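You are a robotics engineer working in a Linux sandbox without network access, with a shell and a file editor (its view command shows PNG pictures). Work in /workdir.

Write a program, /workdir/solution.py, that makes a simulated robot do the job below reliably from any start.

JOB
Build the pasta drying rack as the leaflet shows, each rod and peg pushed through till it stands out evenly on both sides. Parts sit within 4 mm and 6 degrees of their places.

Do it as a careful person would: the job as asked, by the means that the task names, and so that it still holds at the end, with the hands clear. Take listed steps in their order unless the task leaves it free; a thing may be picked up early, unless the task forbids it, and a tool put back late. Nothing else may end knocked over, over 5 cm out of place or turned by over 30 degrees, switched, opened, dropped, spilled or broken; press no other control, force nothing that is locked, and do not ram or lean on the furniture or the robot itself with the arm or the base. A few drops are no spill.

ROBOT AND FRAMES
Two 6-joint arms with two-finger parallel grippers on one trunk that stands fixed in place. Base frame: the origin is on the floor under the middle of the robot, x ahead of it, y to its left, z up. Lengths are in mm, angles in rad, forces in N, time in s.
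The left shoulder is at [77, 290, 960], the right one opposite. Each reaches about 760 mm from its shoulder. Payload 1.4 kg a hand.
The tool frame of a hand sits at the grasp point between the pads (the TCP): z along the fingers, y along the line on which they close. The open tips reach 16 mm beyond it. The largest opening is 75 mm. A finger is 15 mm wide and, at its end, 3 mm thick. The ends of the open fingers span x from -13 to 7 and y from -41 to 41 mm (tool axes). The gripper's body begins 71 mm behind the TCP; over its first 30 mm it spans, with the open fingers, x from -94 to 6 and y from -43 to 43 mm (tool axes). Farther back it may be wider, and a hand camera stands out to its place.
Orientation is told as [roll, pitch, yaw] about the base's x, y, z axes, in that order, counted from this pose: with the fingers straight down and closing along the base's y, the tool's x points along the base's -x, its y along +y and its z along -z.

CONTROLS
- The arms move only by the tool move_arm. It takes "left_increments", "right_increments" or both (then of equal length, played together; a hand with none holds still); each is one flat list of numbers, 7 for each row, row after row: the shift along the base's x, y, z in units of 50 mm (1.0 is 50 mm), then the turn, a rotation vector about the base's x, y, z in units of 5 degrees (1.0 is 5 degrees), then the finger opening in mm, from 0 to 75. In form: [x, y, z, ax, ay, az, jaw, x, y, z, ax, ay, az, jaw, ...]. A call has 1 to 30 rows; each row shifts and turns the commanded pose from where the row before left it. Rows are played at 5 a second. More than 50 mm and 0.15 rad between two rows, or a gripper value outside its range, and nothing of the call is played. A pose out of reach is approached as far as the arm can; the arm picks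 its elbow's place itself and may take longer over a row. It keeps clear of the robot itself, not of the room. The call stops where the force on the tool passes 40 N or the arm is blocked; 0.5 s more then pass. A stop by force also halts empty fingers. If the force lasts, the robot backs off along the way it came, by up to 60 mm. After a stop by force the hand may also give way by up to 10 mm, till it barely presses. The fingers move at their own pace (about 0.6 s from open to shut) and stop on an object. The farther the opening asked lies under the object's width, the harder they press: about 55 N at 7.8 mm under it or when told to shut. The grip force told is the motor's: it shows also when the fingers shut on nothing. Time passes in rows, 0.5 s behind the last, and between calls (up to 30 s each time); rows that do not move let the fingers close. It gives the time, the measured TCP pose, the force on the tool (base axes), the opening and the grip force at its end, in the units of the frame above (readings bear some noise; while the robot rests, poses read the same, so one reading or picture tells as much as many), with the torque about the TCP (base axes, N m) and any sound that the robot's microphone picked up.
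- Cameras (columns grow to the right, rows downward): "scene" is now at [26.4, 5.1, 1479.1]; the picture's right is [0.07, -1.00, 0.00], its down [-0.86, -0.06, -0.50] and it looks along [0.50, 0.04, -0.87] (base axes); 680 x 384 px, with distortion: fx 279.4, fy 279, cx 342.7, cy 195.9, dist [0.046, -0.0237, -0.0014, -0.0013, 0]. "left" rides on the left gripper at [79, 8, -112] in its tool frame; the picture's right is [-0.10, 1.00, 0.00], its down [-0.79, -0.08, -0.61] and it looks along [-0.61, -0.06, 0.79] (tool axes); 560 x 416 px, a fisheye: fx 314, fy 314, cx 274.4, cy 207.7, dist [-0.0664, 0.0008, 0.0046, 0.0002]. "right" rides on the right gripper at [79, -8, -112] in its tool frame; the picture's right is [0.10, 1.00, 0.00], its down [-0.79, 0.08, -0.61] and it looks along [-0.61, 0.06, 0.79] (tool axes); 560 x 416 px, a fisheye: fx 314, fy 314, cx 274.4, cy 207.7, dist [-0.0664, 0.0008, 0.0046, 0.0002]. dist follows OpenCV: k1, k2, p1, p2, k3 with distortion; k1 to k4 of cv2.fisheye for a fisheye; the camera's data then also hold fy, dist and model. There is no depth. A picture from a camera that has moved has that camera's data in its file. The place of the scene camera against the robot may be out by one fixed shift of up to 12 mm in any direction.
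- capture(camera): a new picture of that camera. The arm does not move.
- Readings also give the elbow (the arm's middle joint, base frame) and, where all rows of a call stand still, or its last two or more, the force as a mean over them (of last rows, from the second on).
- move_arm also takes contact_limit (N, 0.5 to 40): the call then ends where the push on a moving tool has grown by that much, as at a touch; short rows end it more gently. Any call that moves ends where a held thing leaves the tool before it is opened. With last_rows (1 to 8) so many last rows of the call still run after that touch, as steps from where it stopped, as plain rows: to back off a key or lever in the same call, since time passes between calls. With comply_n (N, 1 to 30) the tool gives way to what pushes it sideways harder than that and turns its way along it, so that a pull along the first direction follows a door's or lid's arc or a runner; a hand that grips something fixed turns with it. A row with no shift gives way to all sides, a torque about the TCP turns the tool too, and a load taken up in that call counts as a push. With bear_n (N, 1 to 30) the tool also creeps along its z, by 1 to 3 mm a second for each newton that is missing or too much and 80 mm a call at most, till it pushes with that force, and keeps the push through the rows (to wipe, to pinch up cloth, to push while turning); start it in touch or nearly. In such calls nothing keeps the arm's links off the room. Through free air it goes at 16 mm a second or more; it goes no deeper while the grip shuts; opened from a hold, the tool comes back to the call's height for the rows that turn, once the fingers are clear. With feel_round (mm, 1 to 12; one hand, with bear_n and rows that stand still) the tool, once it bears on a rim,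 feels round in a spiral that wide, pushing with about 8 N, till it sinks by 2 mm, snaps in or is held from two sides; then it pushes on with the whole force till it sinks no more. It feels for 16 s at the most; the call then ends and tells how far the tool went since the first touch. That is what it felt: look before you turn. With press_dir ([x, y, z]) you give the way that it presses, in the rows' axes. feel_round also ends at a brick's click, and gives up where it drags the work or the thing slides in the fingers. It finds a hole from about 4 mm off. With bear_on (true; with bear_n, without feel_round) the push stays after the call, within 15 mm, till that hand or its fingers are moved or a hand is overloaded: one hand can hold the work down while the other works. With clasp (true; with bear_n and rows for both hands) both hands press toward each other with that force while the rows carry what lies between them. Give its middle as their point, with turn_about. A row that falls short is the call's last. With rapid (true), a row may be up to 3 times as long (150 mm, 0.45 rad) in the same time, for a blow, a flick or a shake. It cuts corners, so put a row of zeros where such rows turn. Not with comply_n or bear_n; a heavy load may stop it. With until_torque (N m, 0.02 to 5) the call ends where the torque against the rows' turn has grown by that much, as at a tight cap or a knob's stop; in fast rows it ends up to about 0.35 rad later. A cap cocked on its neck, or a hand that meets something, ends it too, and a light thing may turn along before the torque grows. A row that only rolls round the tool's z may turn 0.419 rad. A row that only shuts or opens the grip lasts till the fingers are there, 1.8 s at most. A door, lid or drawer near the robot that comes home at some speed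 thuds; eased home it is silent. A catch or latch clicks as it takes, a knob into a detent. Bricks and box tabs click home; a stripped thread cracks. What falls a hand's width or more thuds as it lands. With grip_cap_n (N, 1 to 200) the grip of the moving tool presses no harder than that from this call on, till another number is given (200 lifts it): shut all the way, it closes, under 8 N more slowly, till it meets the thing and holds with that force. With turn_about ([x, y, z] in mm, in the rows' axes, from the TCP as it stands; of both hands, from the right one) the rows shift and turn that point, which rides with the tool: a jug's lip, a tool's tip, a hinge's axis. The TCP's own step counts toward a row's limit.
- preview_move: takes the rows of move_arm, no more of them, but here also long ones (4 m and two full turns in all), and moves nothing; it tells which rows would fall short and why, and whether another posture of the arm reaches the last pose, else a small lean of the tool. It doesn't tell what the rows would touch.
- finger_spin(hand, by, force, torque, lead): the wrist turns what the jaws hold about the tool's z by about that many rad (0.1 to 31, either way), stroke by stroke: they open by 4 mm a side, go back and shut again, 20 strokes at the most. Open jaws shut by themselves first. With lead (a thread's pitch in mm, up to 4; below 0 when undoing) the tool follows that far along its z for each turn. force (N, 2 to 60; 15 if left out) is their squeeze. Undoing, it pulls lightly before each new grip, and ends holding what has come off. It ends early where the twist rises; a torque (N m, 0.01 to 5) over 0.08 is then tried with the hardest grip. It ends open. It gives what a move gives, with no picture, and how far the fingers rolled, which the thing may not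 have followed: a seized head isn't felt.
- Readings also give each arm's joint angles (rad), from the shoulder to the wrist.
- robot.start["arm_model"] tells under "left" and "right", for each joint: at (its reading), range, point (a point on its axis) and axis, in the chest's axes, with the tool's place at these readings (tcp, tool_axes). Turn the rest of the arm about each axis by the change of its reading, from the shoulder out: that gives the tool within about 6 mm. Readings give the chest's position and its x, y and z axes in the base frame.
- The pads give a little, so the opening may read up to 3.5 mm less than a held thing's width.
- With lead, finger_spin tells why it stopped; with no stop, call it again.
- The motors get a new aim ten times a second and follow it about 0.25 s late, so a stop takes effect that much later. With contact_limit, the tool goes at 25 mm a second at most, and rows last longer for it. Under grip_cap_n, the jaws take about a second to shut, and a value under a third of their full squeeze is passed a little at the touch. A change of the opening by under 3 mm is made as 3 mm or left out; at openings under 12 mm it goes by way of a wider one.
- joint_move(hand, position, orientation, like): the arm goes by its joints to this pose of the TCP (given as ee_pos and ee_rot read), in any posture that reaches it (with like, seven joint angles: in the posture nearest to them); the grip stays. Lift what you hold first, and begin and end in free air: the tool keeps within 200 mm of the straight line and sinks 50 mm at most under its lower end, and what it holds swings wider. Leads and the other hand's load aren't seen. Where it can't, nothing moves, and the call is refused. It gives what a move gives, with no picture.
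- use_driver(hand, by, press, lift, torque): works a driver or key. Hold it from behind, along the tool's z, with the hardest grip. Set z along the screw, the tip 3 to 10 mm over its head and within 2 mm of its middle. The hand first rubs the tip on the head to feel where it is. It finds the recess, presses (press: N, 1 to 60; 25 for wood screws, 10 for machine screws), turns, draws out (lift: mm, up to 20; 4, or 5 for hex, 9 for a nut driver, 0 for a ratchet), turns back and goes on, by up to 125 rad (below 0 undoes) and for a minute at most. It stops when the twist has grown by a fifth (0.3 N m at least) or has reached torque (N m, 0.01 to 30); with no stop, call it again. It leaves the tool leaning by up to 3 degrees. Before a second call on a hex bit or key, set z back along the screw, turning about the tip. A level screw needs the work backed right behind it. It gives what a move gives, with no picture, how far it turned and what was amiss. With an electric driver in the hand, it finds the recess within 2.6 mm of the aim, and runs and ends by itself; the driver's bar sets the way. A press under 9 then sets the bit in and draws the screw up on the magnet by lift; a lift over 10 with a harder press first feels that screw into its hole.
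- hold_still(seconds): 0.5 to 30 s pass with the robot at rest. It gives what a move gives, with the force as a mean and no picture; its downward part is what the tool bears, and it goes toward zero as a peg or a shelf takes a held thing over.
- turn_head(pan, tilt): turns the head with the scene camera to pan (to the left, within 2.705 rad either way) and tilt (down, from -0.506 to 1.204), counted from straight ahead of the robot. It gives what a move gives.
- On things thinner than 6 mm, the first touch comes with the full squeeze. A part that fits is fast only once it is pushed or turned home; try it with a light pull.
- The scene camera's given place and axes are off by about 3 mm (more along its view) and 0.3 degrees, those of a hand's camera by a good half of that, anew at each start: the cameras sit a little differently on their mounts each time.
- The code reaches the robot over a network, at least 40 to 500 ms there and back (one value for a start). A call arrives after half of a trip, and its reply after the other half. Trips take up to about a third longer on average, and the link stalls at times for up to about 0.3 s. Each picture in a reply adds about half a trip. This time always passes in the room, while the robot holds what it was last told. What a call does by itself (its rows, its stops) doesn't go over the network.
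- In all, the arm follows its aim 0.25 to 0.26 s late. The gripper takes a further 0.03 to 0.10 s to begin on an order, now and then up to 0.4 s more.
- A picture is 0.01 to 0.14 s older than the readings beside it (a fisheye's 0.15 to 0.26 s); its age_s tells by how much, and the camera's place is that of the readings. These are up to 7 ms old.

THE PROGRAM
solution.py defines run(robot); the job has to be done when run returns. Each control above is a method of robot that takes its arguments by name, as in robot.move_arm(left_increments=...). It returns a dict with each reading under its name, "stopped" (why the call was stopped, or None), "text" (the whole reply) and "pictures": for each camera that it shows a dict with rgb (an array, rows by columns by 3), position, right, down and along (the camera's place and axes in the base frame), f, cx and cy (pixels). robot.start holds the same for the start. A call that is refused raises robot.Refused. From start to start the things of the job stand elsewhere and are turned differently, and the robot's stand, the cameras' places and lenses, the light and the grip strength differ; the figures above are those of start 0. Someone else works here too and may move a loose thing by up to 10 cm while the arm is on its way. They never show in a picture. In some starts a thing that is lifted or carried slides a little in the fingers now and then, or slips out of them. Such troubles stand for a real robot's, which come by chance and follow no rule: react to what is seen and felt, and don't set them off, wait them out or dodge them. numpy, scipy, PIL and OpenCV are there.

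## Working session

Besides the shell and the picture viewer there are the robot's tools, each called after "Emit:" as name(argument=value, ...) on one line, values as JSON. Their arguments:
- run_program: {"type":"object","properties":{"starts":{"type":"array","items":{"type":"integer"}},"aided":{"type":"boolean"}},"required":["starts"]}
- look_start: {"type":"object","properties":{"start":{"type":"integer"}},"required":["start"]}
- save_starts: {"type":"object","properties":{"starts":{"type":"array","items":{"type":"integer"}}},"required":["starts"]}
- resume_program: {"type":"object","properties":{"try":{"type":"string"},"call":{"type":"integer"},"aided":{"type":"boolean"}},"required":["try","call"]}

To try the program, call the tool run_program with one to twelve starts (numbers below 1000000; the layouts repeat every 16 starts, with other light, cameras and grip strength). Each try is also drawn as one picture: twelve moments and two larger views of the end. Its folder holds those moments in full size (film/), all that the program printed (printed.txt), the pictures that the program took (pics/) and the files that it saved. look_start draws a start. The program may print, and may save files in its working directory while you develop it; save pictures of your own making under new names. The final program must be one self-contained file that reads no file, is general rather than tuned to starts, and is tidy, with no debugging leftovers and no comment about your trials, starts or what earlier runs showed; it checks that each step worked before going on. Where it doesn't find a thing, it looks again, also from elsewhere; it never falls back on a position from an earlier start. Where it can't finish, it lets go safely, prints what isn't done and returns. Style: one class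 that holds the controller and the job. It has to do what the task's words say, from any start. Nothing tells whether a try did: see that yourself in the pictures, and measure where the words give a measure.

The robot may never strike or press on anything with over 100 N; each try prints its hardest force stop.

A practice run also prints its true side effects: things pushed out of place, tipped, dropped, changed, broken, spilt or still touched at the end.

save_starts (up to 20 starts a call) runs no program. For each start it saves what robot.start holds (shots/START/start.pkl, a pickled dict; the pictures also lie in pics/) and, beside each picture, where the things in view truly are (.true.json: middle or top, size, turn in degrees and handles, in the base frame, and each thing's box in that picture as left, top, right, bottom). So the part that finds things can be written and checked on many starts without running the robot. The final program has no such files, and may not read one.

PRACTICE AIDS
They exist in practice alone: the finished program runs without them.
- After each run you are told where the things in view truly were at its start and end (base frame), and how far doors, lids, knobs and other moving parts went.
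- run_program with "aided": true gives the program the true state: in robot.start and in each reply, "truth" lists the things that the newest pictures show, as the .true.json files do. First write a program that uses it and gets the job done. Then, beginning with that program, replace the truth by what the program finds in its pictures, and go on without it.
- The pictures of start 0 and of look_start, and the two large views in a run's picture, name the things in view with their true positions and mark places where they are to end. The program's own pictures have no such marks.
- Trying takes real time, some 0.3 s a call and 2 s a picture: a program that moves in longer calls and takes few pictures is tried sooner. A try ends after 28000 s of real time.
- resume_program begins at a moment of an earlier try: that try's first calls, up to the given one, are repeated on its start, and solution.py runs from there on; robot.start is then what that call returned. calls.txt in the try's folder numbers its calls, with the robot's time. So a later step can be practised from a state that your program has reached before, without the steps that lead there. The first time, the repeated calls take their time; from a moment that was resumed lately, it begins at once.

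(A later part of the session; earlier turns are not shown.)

```bash
cd /workdir && cat src/e_motion.py src/f_holding.py
```

```text
    # ---------------------------------------------------------------- moving

    def joints_for(self, hand, pose):
        """The joint readings at which a hand truly has a pose, and the room left there (mm, below 0: none)."""
        joints, reach = arm_joints(hand, inverse(self.frames[hand + " root"].pose) @ pose @ inverse(self.frames[hand].pose))
        joints = joints - self.arms[hand].errors
        return joints, np.minimum(reach, 150 * np.minimum(joints - JOINT_LOW, JOINT_HIGH - joints).min(-1))

    def pose_for(self, hand, joints):
        return self.frames[hand + " root"].pose @ arm_pose(hand, joints + self.arms[hand].errors) @ self.frames[hand].pose

    def play(self, hand, aims, **options):
        """Sends the arm through aims, given as the tool's poses in its readings. Gives why it stopped, or None."""
        arm, rows = self.arms[hand], []
        for aim in aims:
            step = np.r_[aim[:3, 3] - arm.command[:3, 3], turn_of(aim @ inverse(arm.command))]
            count = 1 + int(max(np.linalg.norm(step[:3]) / 48, np.linalg.norm(step[3:]) / 0.14))
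            rows += [np.r_[step[:3] / 50 / count, step[3:] / (5 * DEG) / count, arm.jaw]] * count
            arm.command = aim
        for first in range(0, len(rows), 30):
            increments = {hand + "_increments": np.ravel(rows[first:first + 30]).tolist()}
            self.take_reading(self.robot.move_arm(**increments, **options))
            if self.reading["stopped"] or "out of reach" in self.reading["text"]:
                arm.command, arm.drag = self.read_tool(hand), np.zeros(6)
                return self.reading["stopped"] or SHORT
        return None

    def follow(self, hand, path, learn=0.0, **options):
        """Moves through joint readings, aiming ahead by the joints' friction. In free air, a share (learn)
        of what the arm misses at the end is made up for in later moves."""
        arm, aims = self.arms[hand], []
        for before, joints in zip([arm.joints, *path], path):
            arm.drag = np.clip(arm.drag + (joints - before) / 0.003, -1, 1)
            aims.append(arm_pose(hand, joints + FRICTION_LAG * arm.drag))
        stopped = self.play(hand, aims + aims[-1:] * 2, **options)
        arm.command = blend(arm.command, arm_pose(hand, arm.joints + FRICTION_LAG * arm.drag), learn)
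        return stopped

    def line(self, hand, pose, step=12.0, learn=0.0, **options):
        """Moves the hand straight to a pose, by a step (mm) in each row."""
        start = self.pose(hand)
        change = offset(inverse(start) @ pose)
        count = 1 + int(max(np.linalg.norm(change[:3]), 300 * np.linalg.norm(change[3:])) / step)
        path, room = self.joints_for(hand, np.array([blend(start, pose, (k + 1) / count) for k in range(count)]))
        return self.follow(hand, path[:max(1, np.cumprod(room > -2).sum())], learn, **options)

    def stroke(self, hand, pose, way, back=25.0, learn=1.0):
        """Backs off and runs up to a pose along a way. Small moves stick, but the same stroke ends alike each time."""
        path = self.joints_for(hand, np.array([shifted(pose, -share * back * way) for share in (1, 0.65, 0.3, 0)]))[0]
        run = path[-1] - path[0]
        start = path[0] - np.where(run < 0, -1, 1) * np.maximum(RUN_UP - np.abs(run), 0)
        return self.follow(hand, [(self.arms[hand].joints + start) / 2, start, start, start, *path[1:]], learn)

    def set_jaw(self, hand, jaw, **options):
        arm = self.arms[hand]
        arm.jaw = float(np.clip(jaw, 0, 75))
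        self.play(hand, [arm.command] * 4, **options)

    def body(self, hand, gap, load=None):
        """A hand's solids and points on them in its own axes; load is the kind and pose of a held part."""
        solids = self.hand_solids(hand, np.eye(4), gap)
        points = [finger_skin(side) + EY * side * gap / 2 for side in (-1, 1)]
        points += [PALM.skin[::7], carry(self.frames[hand + " camera"].pose, CAMERA_BOX.skin[::3])]
        if load:
            solids += [moved_solid(load[1], planes) for planes in SHAPES[load[0]].solids]
            points.append(carry(load[1], SHAPES[load[0]].skin[::3]))
        points = np.vstack(points)
        size = max(len(planes) for planes in solids)
        return SimpleNamespace(planes=np.vstack([np.resize(planes, (size, 4)) for planes in solids]), count=len(solids),
                               points=points, low=points.min(0), high=points.max(0))

    def load(self, hand):
        name = self.arms[hand].holds
        return name and (self.frames[name].kind, inverse(self.pose(hand)) @ self.pose(name))

    def arm_points(self, hand, joints, body, berth=0.0):
        """An arm as an obstacle: points, each with a radius."""
        points, links = carry(self.pose_for(hand, joints), body.points), link_centres(hand, joints)
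        return np.r_[np.c_[points, np.full(len(points), berth)], np.c_[links, np.full(len(links), LINK_RADIUS + berth)]]

    def obstacles(self, ignore=(), arm=None, berth=15.0):
        """Points on the things on the table, and on an arm if one is named."""
        things = [(self.frames[name].kind, self.pose(name)) for name in self.parts() if name not in ignore]
        points = np.vstack([PLATFORM] + [carry(pose, SHAPES[kind].skin) for kind, pose in things + list(self.rests.items())])
        points = np.r_[np.c_[points, np.zeros(len(points))], np.c_[self.leaflet, np.full(len(self.leaflet), 8)]]
        if arm:
            points = np.r_[points, self.arm_points(arm, self.arms[arm].joints, self.body(arm, self.arms[arm].gap), berth)]
        return points

    @staticmethod
    def body_clearance(body, tool, obstacles, most):
        local, radius = carry(inverse(tool), obstacles[:, :3]), obstacles[:, 3]
        near = np.maximum(body.low - local, local - body.high).max(1) - radius < most
        if not near.any():
            return most
        depth = (body.planes[:, :3] @ local[near].T + body.planes[:, 3:]).reshape(body.count, -1, near.sum())
        return min(most, (depth.max(1).min(0) - radius[near]).min())

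    def clearance(self, hand, joints, body, obstacles, most=40.0):
        """How far an arm with its hand stays from the obstacles and the table, which the fingers may graze."""
        tool, links = self.pose_for(hand, joints), link_centres(hand, joints)
        points = carry(tool, body.points)
        least = min(most, points[:, 2].min() - self.frames["table"].pose[2, 3] + 3)
        high = obstacles[obstacles[:, 2] + obstacles[:, 3] > links[6:, 2].min() - LINK_RADIUS - most]
        if len(high):
            least = min(least, (cdist(links[6:], high[:, :3]) - high[:, 3]).min() - LINK_RADIUS)
        upper_arm = np.c_[links[:6], np.full(6, LINK_RADIUS)]
        return self.body_clearance(body, tool, np.r_[obstacles, upper_arm], least)

    def route(self, hand, goal, berth):
        """A free way to joint readings, as the corners of straight legs."""
        arm = self.arms[hand]
        body, obstacles = self.body(hand, arm.gap, self.load(hand)), self.obstacles([arm.holds], OTHER[hand], berth)
        nodes = [arm.joints, goal]
        ends = [(joints, self.clearance(hand, joints, body, obstacles)) for joints in nodes]

        def free(start, end, margin):
            length, share = max(np.abs(end - start) @ JOINT_LEVER, 1), 0.0
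            while share < 1:
                joints = start + share * (end - start)
                need = min([margin] + [room - 2 + 0.06 * np.abs(joints - near) @ JOINT_LEVER for near, room in ends])
                room = self.clearance(hand, joints, body, obstacles, 60)
                if room < need:
                    return False
                share += max(1.5 * room, 15) / length
            return True

        for pose in [self.pose_for(hand, joints) for joints in nodes]:
            back = -pose[:3, 2]
            vias = [shifted(pose, by) for by in (50 * EZ, 120 * EZ, 50 * back, 110 * back, 60 * (back + EZ), 130 * (back + EZ))]
            nodes += [joints for joints, room in zip(*self.joints_for(hand, np.array(vias))) if room > 5]
        for share in self.random.uniform(0, 1, 50):
            joints = arm.joints + share * (goal - arm.joints) + self.random.normal((0, -0.35, 0, -0.1, 0, 0), 0.3)
            if self.joints_for(hand, self.pose_for(hand, joints))[1] > 10 and joints[2] > 0.6:
                nodes.append(joints)
        for margin in (30, 15, 7):
            lengths, checked = cdist(nodes * JOINT_LEVER, nodes * JOINT_LEVER) + 60, set()
            while True:
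                before, way = dijkstra(lengths, indices=0, return_predecessors=True)[1], [1]
                while way[0] > 0:
                    way.insert(0, before[way[0]])
                if way[0] < 0:
                    break
                for leg in zip(way, way[1:]):
                    if leg not in checked and not free(nodes[leg[0]], nodes[leg[1]], margin):
                        lengths[leg] = lengths[leg[::-1]] = np.inf
                        break
                    checked.add(leg)
                else:
                    return [nodes[k] for k in way]
        return None

    def travel(self, hand, pose):
        """Takes a hand to a pose by a free way, with a wider berth for the other arm if the robot holds it back."""
        arm, goal = self.arms[hand], self.joints_for(hand, pose)[0]
        for attempt in range(5):
            if np.abs(goal - arm.joints).max() < (0.08 if attempt else 0.02):
                return
            legs = self.route(hand, goal, 15.0 + 15 * attempt)
            if legs is None:
                raise Trouble(f"no free way for the {hand} hand")
            path = []
            for start, end in zip(legs, legs[1:]):
                count = 2 + int(np.linalg.norm((end - start) * JOINT_LEVER) / 28)
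                path += [start + (end - start) * (1 - np.cos(np.pi * (k + 1) / count)) / 2 for k in range(count)]
            if self.follow(hand, path, 0.6) not in (None, SHORT):
                raise Trouble(f"the {hand} arm was stopped on its way")
        raise Trouble(f"the {hand} arm did not get to its goal")

    def park(self, *hands):
        for hand in hands:
            if np.abs(self.pose(hand) - parking_pose(hand)).max() > 40:
                self.travel(hand, parking_pose(hand))

    # ---------------------------------------------------------------- taking and handing over

    def rate_grips(self, hand, name, options, courses, margin):
        """For each grip with which a hand can take a part along one of some courses, and get in and out
        at its end: a rating, and the number of the best course."""
        kind, rated = self.frames[name].kind, {}
        obstacles, itself = self.obstacles([name]), np.c_[SHAPES[kind].skin, np.zeros(len(SHAPES[kind].skin))]
        obstacles = obstacles[cdist(obstacles[:, :3], courses[0, -1:, :3, 3])[:, 0] < 420]
        bodies = {width: self.body(hand, width + PLAY[kind]) for width in {grip.width for grip in options}}
        for index, grip in enumerate(options):
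            body = bodies[grip.width]
            if self.body_clearance(body, grip.pose, itself, 6) < 5:
                continue
            poses = courses @ grip.pose
            joints, room = self.joints_for(hand, np.concatenate([poses, poses[:, -1:] @ frame(-45 * EZ)], 1))
            room = np.where(np.abs(np.diff(joints, axis=1)).max((1, 2)) < 1, room.min(1), 0)
            for way in np.argsort(-room)[:(room > 8).sum()]:
                rating, least = grip.rating - 150 / room[way], 12.0
                if index in rated and rating + least <= rated[index][0] + 0.5:
                    break
                for step in np.roll(joints[way, ::-1], -1, 0):
                    least = self.clearance(hand, step, body, obstacles, least) if least >= margin else least
                if least >= margin and (index not in rated or rating + least > rated[index][0]):
                    rated[index] = rating + least, way
        return rated

    def find_meeting(self, name, giver, given, taker, taken):
        """A pose of a part in the air at which both hands' grips can be had, and the symmetry for the taker's."""
        kind, count = self.frames[name].kind, 1500
        giving, taking = self.body(giver, given.width + PLAY[kind]), self.body(taker, taken.width + 2 * PLAY[kind])
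        obstacles, meetings = self.obstacles([name]), []
        for symmetry in symmetries(kind)[::3 if kind in ROUND else 1]:
            grip = symmetry @ taken.pose
            points = np.c_[carry(given.pose, giving.points), np.zeros(len(giving.points))]
            if min(self.body_clearance(taking, grip @ frame(-back * EZ), points, 20) for back in (0, 40)) < 20:
                continue
            poses = np.tile(np.eye(4), (count, 1, 1))
            poses[:, :3, :3] = Rotation.random(count, self.random).as_matrix()
            poses[:, :3, 3] = self.random.uniform((330, -130, 900), (520, 130, 1060), (count, 3))
            reached = [self.joints_for(hand, poses @ tool @ frame(-back * EZ))
                       for hand, tool in ((giver, given.pose), (taker, grip)) for back in (0, 55)]
            room = np.min([room for _, room in reached], 0)
            meetings += [(room[k], poses[k], symmetry, reached[0][0][k], reached[2][0][k]) for k in np.nonzero(room > 20)[0]]
        loaded = self.body(giver, given.width, (kind, inverse(given.pose)))
        for _, pose, symmetry, first, second in sorted(meetings, key=lambda meeting: meeting[1][2, 3] / 6 - meeting[0])[:40]:
            crowd = np.r_[obstacles, self.arm_points(giver, first, giving)]
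            if self.clearance(giver, first, loaded, obstacles) > 35 and self.clearance(taker, second, taking, obstacles) > 35 \
                    and self.clearance(taker, second, taking, crowd) > 18:
                return pose, symmetry
        return None

    def holder(self, name):
        return next((hand for hand in HANDS if self.arms[hand].holds == name), None)

    def present_grip(self, hand):
        return SimpleNamespace(pose=inverse(self.load(hand)[1]), width=self.arms[hand].width, rating=0)

    def bring(self, name, courses):
        """Gets a part into a hand that can take it along one of the courses. Gives the hand and the course's number."""
        options = grips(self.frames[name].kind)
        if not self.holder(name):
            self.pick(name, options, courses)
        for _ in range(3):
            giver = self.holder(name)
            given, taker = self.present_grip(giver), OTHER[giver]
            rated = self.rate_grips(giver, name, [given], courses, 1)
            if rated:
                return giver, rated[0][1]
            rated = self.rate_grips(taker, name, options, courses, 6)
            order = sorted(rated, key=lambda k: -rated[k][0]) or self.random.permutation(len(options))
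            for index in order[:60]:
                meeting = self.find_meeting(name, giver, given, taker, options[index])
                if meeting:
                    self.hand_over(name, *meeting, options[index])
                    break
        raise Trouble(f"no hand can take the {name} to its place")

    def take(self, name, options, then, courses=None):
        """Grasps a part so that it can go to a pose (then) and, if possible, along one of the courses. Gives the hand."""
        twins, plans = symmetries(self.frames[name].kind), []
        for hand in HANDS:
            picks = self.rate_grips(hand, name, options, np.stack([then @ twins, self.pose(name) @ twins], 1), 2.5)
            usable = [options[index] for index in picks]
            places = {} if courses is None else self.rate_grips(hand, name, usable, courses, 6)
            for k, (grip, (rating, way)) in enumerate(zip(usable, picks.values())):
                plans.append((rating + (places[k][0] if k in places else -25), hand, grip, twins[way]))
        if not plans:
            raise Trouble(f"no hand can take the {name} where it is")
        _, hand, grip, twin = max(plans, key=lambda plan: plan[0])
        self.attach(name, self.frames[name].parent, twin)
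        self.park(OTHER[hand])
        self.grasp(hand, name, grip)
        return hand

    def pick(self, name, options, courses):
        pose, kind = self.pose(name), self.frames[name].kind
        self.rests = {}
        if kind in ROUND and 17 < self.frames[name].pose[2, 3] < 25:
            level = turn(EZ * np.arctan2(-pose[0, 1], pose[1, 1]))
            self.rests[kind + " rest"] = frame((*pose[:2, 3], self.pose("table")[2, 3] + 3), level)
        hand = self.take(name, options, shifted(pose, 50 * EZ), courses)
        self.line(hand, shifted(self.pose(hand), 60 * EZ), 10, 0.8)
        self.check_hold(hand)

    def grasp(self, hand, name, grip):
        """Closes a hand on a part."""
        arm, kind, width = self.arms[hand], self.frames[name].kind, grip.width
        self.travel(hand, self.pose(name) @ grip.pose @ frame(-50 * EZ))
        self.set_jaw(hand, 75)
        self.allow_move(name, 0.7)
        for back in (25, 0, 0, 0):
            if back and self.see(hand, [name]):
                raise Trouble(f"the {name} is not where it was")
            if arm.jaw == 75:
                self.set_jaw(hand, width + PLAY[kind] * (2 if self.holder(name) else 1))
            goal = self.pose(name) @ grip.pose @ frame(-back * EZ)
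            if self.stroke(hand, goal, goal[:3, 2], 22 if back else 32):
                raise Trouble(f"the fingers ran into something at the {name}")
            if back and self.see(hand, [name]):
                raise Trouble(f"the {name} is not where it was")
            miss = offset(inverse(goal) @ self.pose(hand))
            self.note("grasp", name, back, miss)
            if not back and (np.abs(miss[:3]) < (3, 2, 2)).all():
                break
        self.set_jaw(hand, 0)
        self.note("closed", name, arm.gap, self.reading[hand + "_gripper_force"])
        if not width - 4.5 < arm.gap < width + 2:
            raise Trouble(f"the fingers did not close on the {name}")
        arm.holds, arm.width = name, width
        self.seat_in_hand(hand)

    def seat_in_hand(self, hand):
        """Tells the filter that a part lies flat between the pads, and that it may have slid along them."""
        name = self.arms[hand].holds
        kind, pose = self.load(hand)
        across = pose[:3, np.abs(pose[1, :3]).argmax()]
        axes = turn(np.cross(across * np.sign(across[1]), EY)) @ pose[:3, :3]
        pinch = carry(inverse(pose), (0, 0, 8))
        self.add_frame(name, hand, frame((np.array((0, 0, 8)) - axes @ pinch) * (1, 0, 1), axes), np.zeros(6), kind)
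        self.allow_slip(hand, 1.0)

    def allow_slip(self, hand, size):
        name = self.arms[hand].holds
        kind, pose = self.load(hand)
        across = np.abs(pose[1, :3]) > 0.7
        spread = size * np.r_[np.where(across, 0.3, 2.0), np.where(across, 2.0, 0.3)]
        spread[4] *= kind not in ROUND
        self.loosen(name, spread, about=carry(inverse(pose), (0, 0, 8)))

    def check_hold(self, hand):
        arm = self.arms[hand]
        if arm.gap < arm.width - 5:
            raise Trouble(f"the {arm.holds} slipped out of the fingers")

    def release(self, hand, parent):
        """Opens a hand and draws it back; what it held now rides on another frame."""
        arm = self.arms[hand]
        name, arm.holds = arm.holds, None
        if self.frames[name].parent == hand:
            self.attach(name, parent)
        self.set_jaw(hand, arm.width + PLAY[self.frames[name].kind])
        self.line(hand, self.pose(hand) @ frame(-45 * EZ), 10, 0.6)

    def hand_over(self, name, pose, twin, grip):
        giver = self.holder(name)
        self.travel(giver, pose @ inverse(self.load(giver)[1]))
        self.check_hold(giver)
        self.attach(name, giver, twin)
        self.grasp(OTHER[giver], name, grip)
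        self.release(giver, OTHER[giver])
        self.check_hold(OTHER[giver])
        self.park(giver)
```

```bash
cd /workdir && cat src/g_fitting.py src/h_job.py solution.py dev/harness.py
```

```text
    # ---------------------------------------------------------------- fitting

    def tool_for(self, hand, pose):
        """The hand's pose that gives what it holds a pose."""
        return pose @ inverse(self.load(hand)[1])

    def hosts(self, slot):
        """What a slot's part goes into or onto: a part for each of its tips."""
        if slot.kind in ("upright", "rod"):
            return ["base" if slot.kind == "upright" else "beam"]
        uprights = [other.part for other in self.slots[:2] if other.x * slot.x >= 0]
        return uprights if slot.twin[1, 1] > 0 else uprights[::-1]

    def site(self, slot):
        """A slot's pose, from where its hosts are."""
        base, host = self.pose("base"), self.pose(self.hosts(slot)[0])
        if slot.kind == "beam":
            far, near = (carry(self.pose(other.part), TOP_Z * EZ) for other in self.slots[:2])
            along, across = unit(far - near), unit(np.cross(base[:3, 2], far - near))
            return frame((far + near) / 2, np.c_[along, across, np.cross(along, across)]) @ frame((BEAM_Z - UPRIGHT_Z - TOP_Z) * EZ)
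        at = {"upright": (slot.x, 0, UPRIGHT_Z), "peg": (0, 0, PEG_HOLE_Z), "rod": (slot.x, 0, 0)}[slot.kind]
        return host @ nearest_twin("base", inverse(host) @ base) @ frame(at)

    def aim(self, slot, short):
        """The pose of a slot's part when it is short of home by so much."""
        return self.site(slot) @ slot.twin @ frame(-short * SEATS[slot.kind].way)

    def misses(self, slot):
        """For each tip of a slot's part, how far it is beside its hole's axis and how far short of home."""
        seat, pose = SEATS[slot.kind], inverse(self.aim(slot, 0)) @ self.pose(slot.part)
        miss = carry(pose, seat.tips) - seat.tips
        self.note("tip", slot.part, *(miss + seat.deep * seat.way), turn_of(pose) / DEG,
                  *[self.doubt(slot.part, host, tip)[:3] for host, tip in zip(self.hosts(slot), seat.tips)])
        return np.linalg.norm(np.cross(miss, seat.way), axis=1), -miss @ seat.way

    def in_hole(self, slot):
        """Whether a slot's part has gone in, at least by its tips."""
        slot.twin = nearest_twin(slot.kind, inverse(self.site(slot)) @ self.pose(slot.part))
        aside, short = self.misses(slot)
        return aside.max() < 4 + SHAPES[slot.kind].radius / 15 * (slot.kind == "rod") and np.abs(short).max() < SEATS[slot.kind].deep - 4

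    def allow_sway(self, size):
        """Allows that a touch has shifted the base and has rocked what stands on it."""
        self.loosen("base", size * np.array([0.8, 0.8, 0.1, 0.15, 0.05, 0.2]))
        for name in self.parts():
            kind, parent = self.frames[name].kind, self.frames[name].parent
            if (kind, parent) == ("upright", "base"):
                self.loosen(name, size * np.array([0.1, 0.1, 0.2, 0.5, 0.4, 0.4]), about=FOOT_Z * EZ)
            elif (kind, parent) == ("beam", "base"):
                self.loosen(name, size * np.array([1, 0.1, 0.1, 0.7, 0.05, 0.5]), about=(FOOT_Z + UPRIGHT_Z - BEAM_Z) * EZ)
            elif (kind, parent) == ("upright", "beam"):
                self.loosen(name, size * np.array([0.05, 0.05, 0.02, 0.25, 0.25, 0.1]), about=(BEAM_Z - UPRIGHT_Z) * EZ)

    def watch(self, hand, slot, size=1.0):
        """Both hands' cameras follow up a move of a held part that may have touched the rack. Gives its misses."""
        self.check_hold(hand)
        self.allow_slip(hand, size / 4)
        self.allow_sway(size)
        lost = [self.see(camera, [slot.part, *self.hosts(slot)]) for camera in (OTHER[hand], hand)]
        if lost[0] and (lost[1] or self.see(OTHER[hand], lost[0])):
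            raise Trouble(f"the {lost[0][0]} is not where it should be")
        return self.misses(slot)

    def take_up_watch(self, hand, slot):
        """The free hand finds a place, out of the other's way, from which it sees the held part and its hosts."""
        seat, body = SEATS[slot.kind], self.body(hand, self.arms[hand].gap, self.load(hand))
        tools = np.array([self.tool_for(hand, self.aim(slot, short)) for short in (seat.deep + 10, seat.deep / 2, -10)])
        keep_off = np.vstack([self.arm_points(hand, joints, body, 15) for joints in self.joints_for(hand, tools)[0]])
        for host, tip in zip(self.hosts(slot), seat.tips):
            self.sight(OTHER[hand], [slot.part, host], tip, keep_off)

    def present(self, slot):
        """Brings a slot's part before its hole. Gives the hand that holds it."""
        seat, twins = SEATS[slot.kind], symmetries(slot.kind)
        shorts = (seat.deep + 30, seat.deep / 2 + 15, PEG_REGRIP if slot.kind == "peg" else 0)
        hand, way = self.bring(slot.part, self.site(slot) @ twins[:, None] @ [frame(-short * seat.way) for short in shorts])
        slot.twin = twins[way]
        self.travel(hand, self.tool_for(hand, self.aim(slot, seat.deep + 28)))
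        self.check_hold(hand)
        self.allow_slip(hand, 1.0)
        self.see(hand, [slot.part])
        self.take_up_watch(hand, slot)
        return hand

    def enter(self, hand, slot):
        """Sets the tips of a held part into their holes: strokes to the rim till one ends in line, then a push."""
        seat = SEATS[slot.kind]
        for attempt in range(14):
            aim = self.aim(slot, seat.deep - (1.5 if attempt else -4))
            if self.stroke(hand, self.tool_for(hand, aim), aim[:3, :3] @ seat.way, learn=0.5 if attempt else 1):
                raise Trouble(f"the {slot.part} ran into something")
            aside, short = self.watch(hand, slot, 0.15)
            if aside.max() < 1.1 + 0.07 * attempt and short.min() < seat.deep + 1.2:
                self.line(hand, self.tool_for(hand, self.aim(slot, seat.deep - 12)), 4)
                depth = seat.deep - self.watch(hand, slot)[1]
                if depth.min() > 4:
                    return
                host, tip = self.hosts(slot)[depth.argmin()], seat.tips[depth.argmin()]
                on_rim = self.relation(slot.part, host, tip + (0.3 - depth.min()) * seat.way)[0]
                self.assume(slot.part, host, on_rim, [0.4 if share else None for share in seat.way] + [None] * 3, tip)
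        raise Trouble(f"the {slot.part} does not go into its hole")

    def drive(self, hand, slot):
        """Pushes a held part on along its hole, as far as the grip allows. A short last move would stick, so it gets a run-up."""
        pinch = carry(inverse(self.load(hand)[1]), (0, 0, 12))
        goal = -4 if slot.kind not in ROUND else PEG_REGRIP if pinch[1] > -20 else 0
        longest, tolerance = (20, 5) if slot.kind not in ROUND else (45, 4 if goal else 1.6)
        short, ahead = self.misses(slot)[1].mean(), 0.0
        for _ in range(8):
            if abs(short - goal) < tolerance:
                break
            if slot.kind in ROUND and short - goal < 10 and not goal:
                self.line(hand, self.tool_for(hand, self.aim(slot, 18)), 6)
                short = 18
            count = np.ceil(abs(short - goal) / longest)
            target = short + (goal - short) / count
            self.line(hand, self.tool_for(hand, self.aim(slot, target - ahead)), 5)
            short = self.watch(hand, slot)[1].mean()
            if short - target > 14:
                raise Trouble(f"the {slot.part} jams")
            ahead = np.clip(ahead + 0.7 * (short - target), -6, 8)

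    def inspect(self, hand, slot):
        """Looks how far a part that no hand holds has gone in."""
        seat, name = SEATS[slot.kind], slot.part
        for attempt in range(5):
            self.allow_move(name, 1.5 + 0.5 * attempt)
            if attempt:
                self.travel(hand, self.pose_for(hand, self.find_view(hand, [name, self.hosts(slot)[0]], (0, 0, 0))))
            lost = self.see(hand, [name, *self.hosts(slot)])
            self.note("inspect", name, lost, np.round(self.fits[name], 2))
            sure = max(self.doubt(name, host, tip)[:3] @ np.abs(seat.way) for host, tip in zip(self.hosts(slot), seat.tips)) < 0.7
            if not lost and sure and (slot.kind not in ROUND or self.fits[name].ends > 8):
                return
        raise Trouble(f"cannot see whether the {name} is in its place")

    def fill(self, slot):
        """Fits a slot's part, from whatever state it is in."""
        for attempt in range(4):
            if not self.in_hole(slot):
                hand = self.present(slot)
                self.enter(hand, slot)
            else:
                hand = self.holder(slot.part)
                if not hand:
                    hand = self.take(slot.part, grips(slot.kind, in_hole=True), self.aim(slot, 0))
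                    self.in_hole(slot)
                self.take_up_watch(hand, slot)
            self.drive(hand, slot)
            self.release(hand, self.hosts(slot)[0] if slot.kind in ROUND else "base")
            self.inspect(OTHER[hand], slot)
            if self.in_hole(slot) and np.abs(self.misses(slot)[1]).max() < (2.2 if slot.kind in ROUND else 1.3) + 0.4 * attempt:
                return
        raise Trouble(f"the {slot.part} does not get home")

    def note(self, *what):
        pass

    # ---------------------------------------------------------------- the job

    def get_ready(self):
        """Finds the kit, and shows it to both hands' cameras so that the filter learns the arms' errors."""
        self.take_reading(self.robot.turn_head(pan=0.0, tilt=1.0))
        picture = self.robot.capture(camera="scene")["pictures"]["scene"]
        self.add_frame("scene camera", None, camera_pose(picture), (7, 7, 8, 0.35, 0.35, 0.35))
        self.survey()
        for names in (["beam", "upright 0", "upright 1"], ["base", "rod 0", "rod 4"]):
            hand = self.overlook(np.mean([self.pose(name)[:3, 3] for name in names], 0), 170)
            if hand:
                self.see(hand)
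import sys; sys.path.insert(0,'/workdir/dev')
from harness import *
@guarded
def run(robot):
    c=Dev.resume(robot,'/workdir/runs/017_start0/ck/beam.pkl'); c.quiet=True
    c.slots=[SimpleNamespace(kind=kind, x=x, part=None, twin=np.eye(4), done=False) for kind, x in STEPS]
    for s,n in zip(c.slots,['upright 0','upright 1','beam']): s.part=n
    for n in ('upright 0','upright 1'): c.attach(n,'beam')
    for k,slot in enumerate(c.slots[3:6]):
        used=[s.part for s in c.slots]
        slot.part=min([n for n in c.parts() if n.startswith(slot.kind) and n not in used],key=lambda n:c.pose(n)[0,3])
        t=time.time()
        try: c.fill(slot)
        except Trouble as e:
            print('TROUBLE',e,c.robot.hold_still(seconds=1)['right_finger_gap'],inverse(c.pose(slot.part))@c.pose('right')); c.see('right'); c.see('left'); return
        c.park(*HANDS); c.checkpoint(f's{k+3}'); print('real',time.time()-t)
"""dev only: logging robot, checkpoints, overlays"""
from util import *
import os, traceback
class Bot:
    def __init__(s,robot,n=0): s.r=robot; s.start=robot.start; s.Refused=robot.Refused; s.n=n; s.last=robot.start; s.truth={}
    def __getattr__(s,k):
        f=getattr(s.r,k)
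        def call(**kw):
            r=f(**kw); s.n+=1; s.last=r
            odd=[l for l in r.get('text','').split('\n') if l and not l.startswith(('time_s','left_','right_','chest','head','truth')) and 'joints allow a turn' not in l]
            if odd and k!='capture': print(f'[{s.n}] TEXT',' / '.join(odd)[:300])
            if r.get('stopped'): print(f'[{s.n}] STOPPED',k,r['stopped'])
            return r
        return call
class Dev(RackBuilder):
    quiet=False
    def note(s,*w):
        n=s.robot.n
        if w[0]=='see':
            _,cam,pic,fits=w
            os.makedirs('ov',exist_ok=True)
            try: cv2.imwrite(f'ov/{n:03d}_{cam}.jpg',overlay(s,cam,pic)[:,:,::-1])
            except Exception: pass
            if not s.quiet or any(sh<.7 and l>50 for sh,l,_ in fits.values()): print(f'[{n}] see {cam}',' '.join(f"{k.replace(' ','')[:2]+k[-1]}:{sh:.2f}/{l:.0f}" for k,(sh,l,_) in fits.items() if l>50 and (sh<.8 or l>400)))
        else: print(f'[{n}]',*w)
    def see(s,camera,*a,**k):
        if s.keep: s.checkpoint(f'see{s.robot.n+1}',quiet=True)
        r=super().see(camera,*a,**k)
        if s.keep: pickle.dump(s.robot.last,open(f'ck/pic{s.robot.n}.pkl','wb'))
        return r
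    keep=True
    def checkpoint(s,tag,quiet=False):
        os.makedirs('ck',exist_ok=True)
        d={k:v for k,v in s.__dict__.items() if k not in('robot','last_fit')}
        d['reading']={k:v for k,v in d['reading'].items() if k!='pictures'}
        st={'pictures':{c:{k:(v if k!='rgb' else np.zeros(v.shape[:2]+(0,))) for k,v in p.items()} for c,p in s.robot.start['pictures'].items()}}
        pickle.dump((d,s.robot.n,st),open(f'ck/{tag}.pkl','wb'))
        if not quiet: print(f'[{s.robot.n}] checkpoint',tag,'t=%.0f'%s.reading['time_s'])
    @classmethod
    def resume(cls,robot,path):
        d,n,st=pickle.load(open(path,'rb')); c=cls.__new__(cls); c.__dict__.update(d)
        c.robot=Bot(robot,n) if robot else SimpleNamespace(n=n); c.robot.start=st; return c
def seed(c,things): seed_truth(c,things)
def compare(c,things):
    """filter minus truth for the parts"""
    out=''
    for t in things:
        k=KIND.get(t['name']); N=[n for n in c.parts() if n.startswith(k or '?')]
        if N:
            n=min(N,key=lambda n:np.linalg.norm(c.pose(n)[:3,3]-t['centre'])); e=c.pose(n)[:3,3]-t['centre']
            out+=' %s(%.0f %.0f %.0f)'%(n[:2]+n[-1],*e)
    return out
def guarded(f):
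    def run(robot):
        t=time.time()
        try: f(robot)
        except Exception: print(traceback.format_exc()[-1500:])
        print('real %.0f s'%(time.time()-t))
    return run
```

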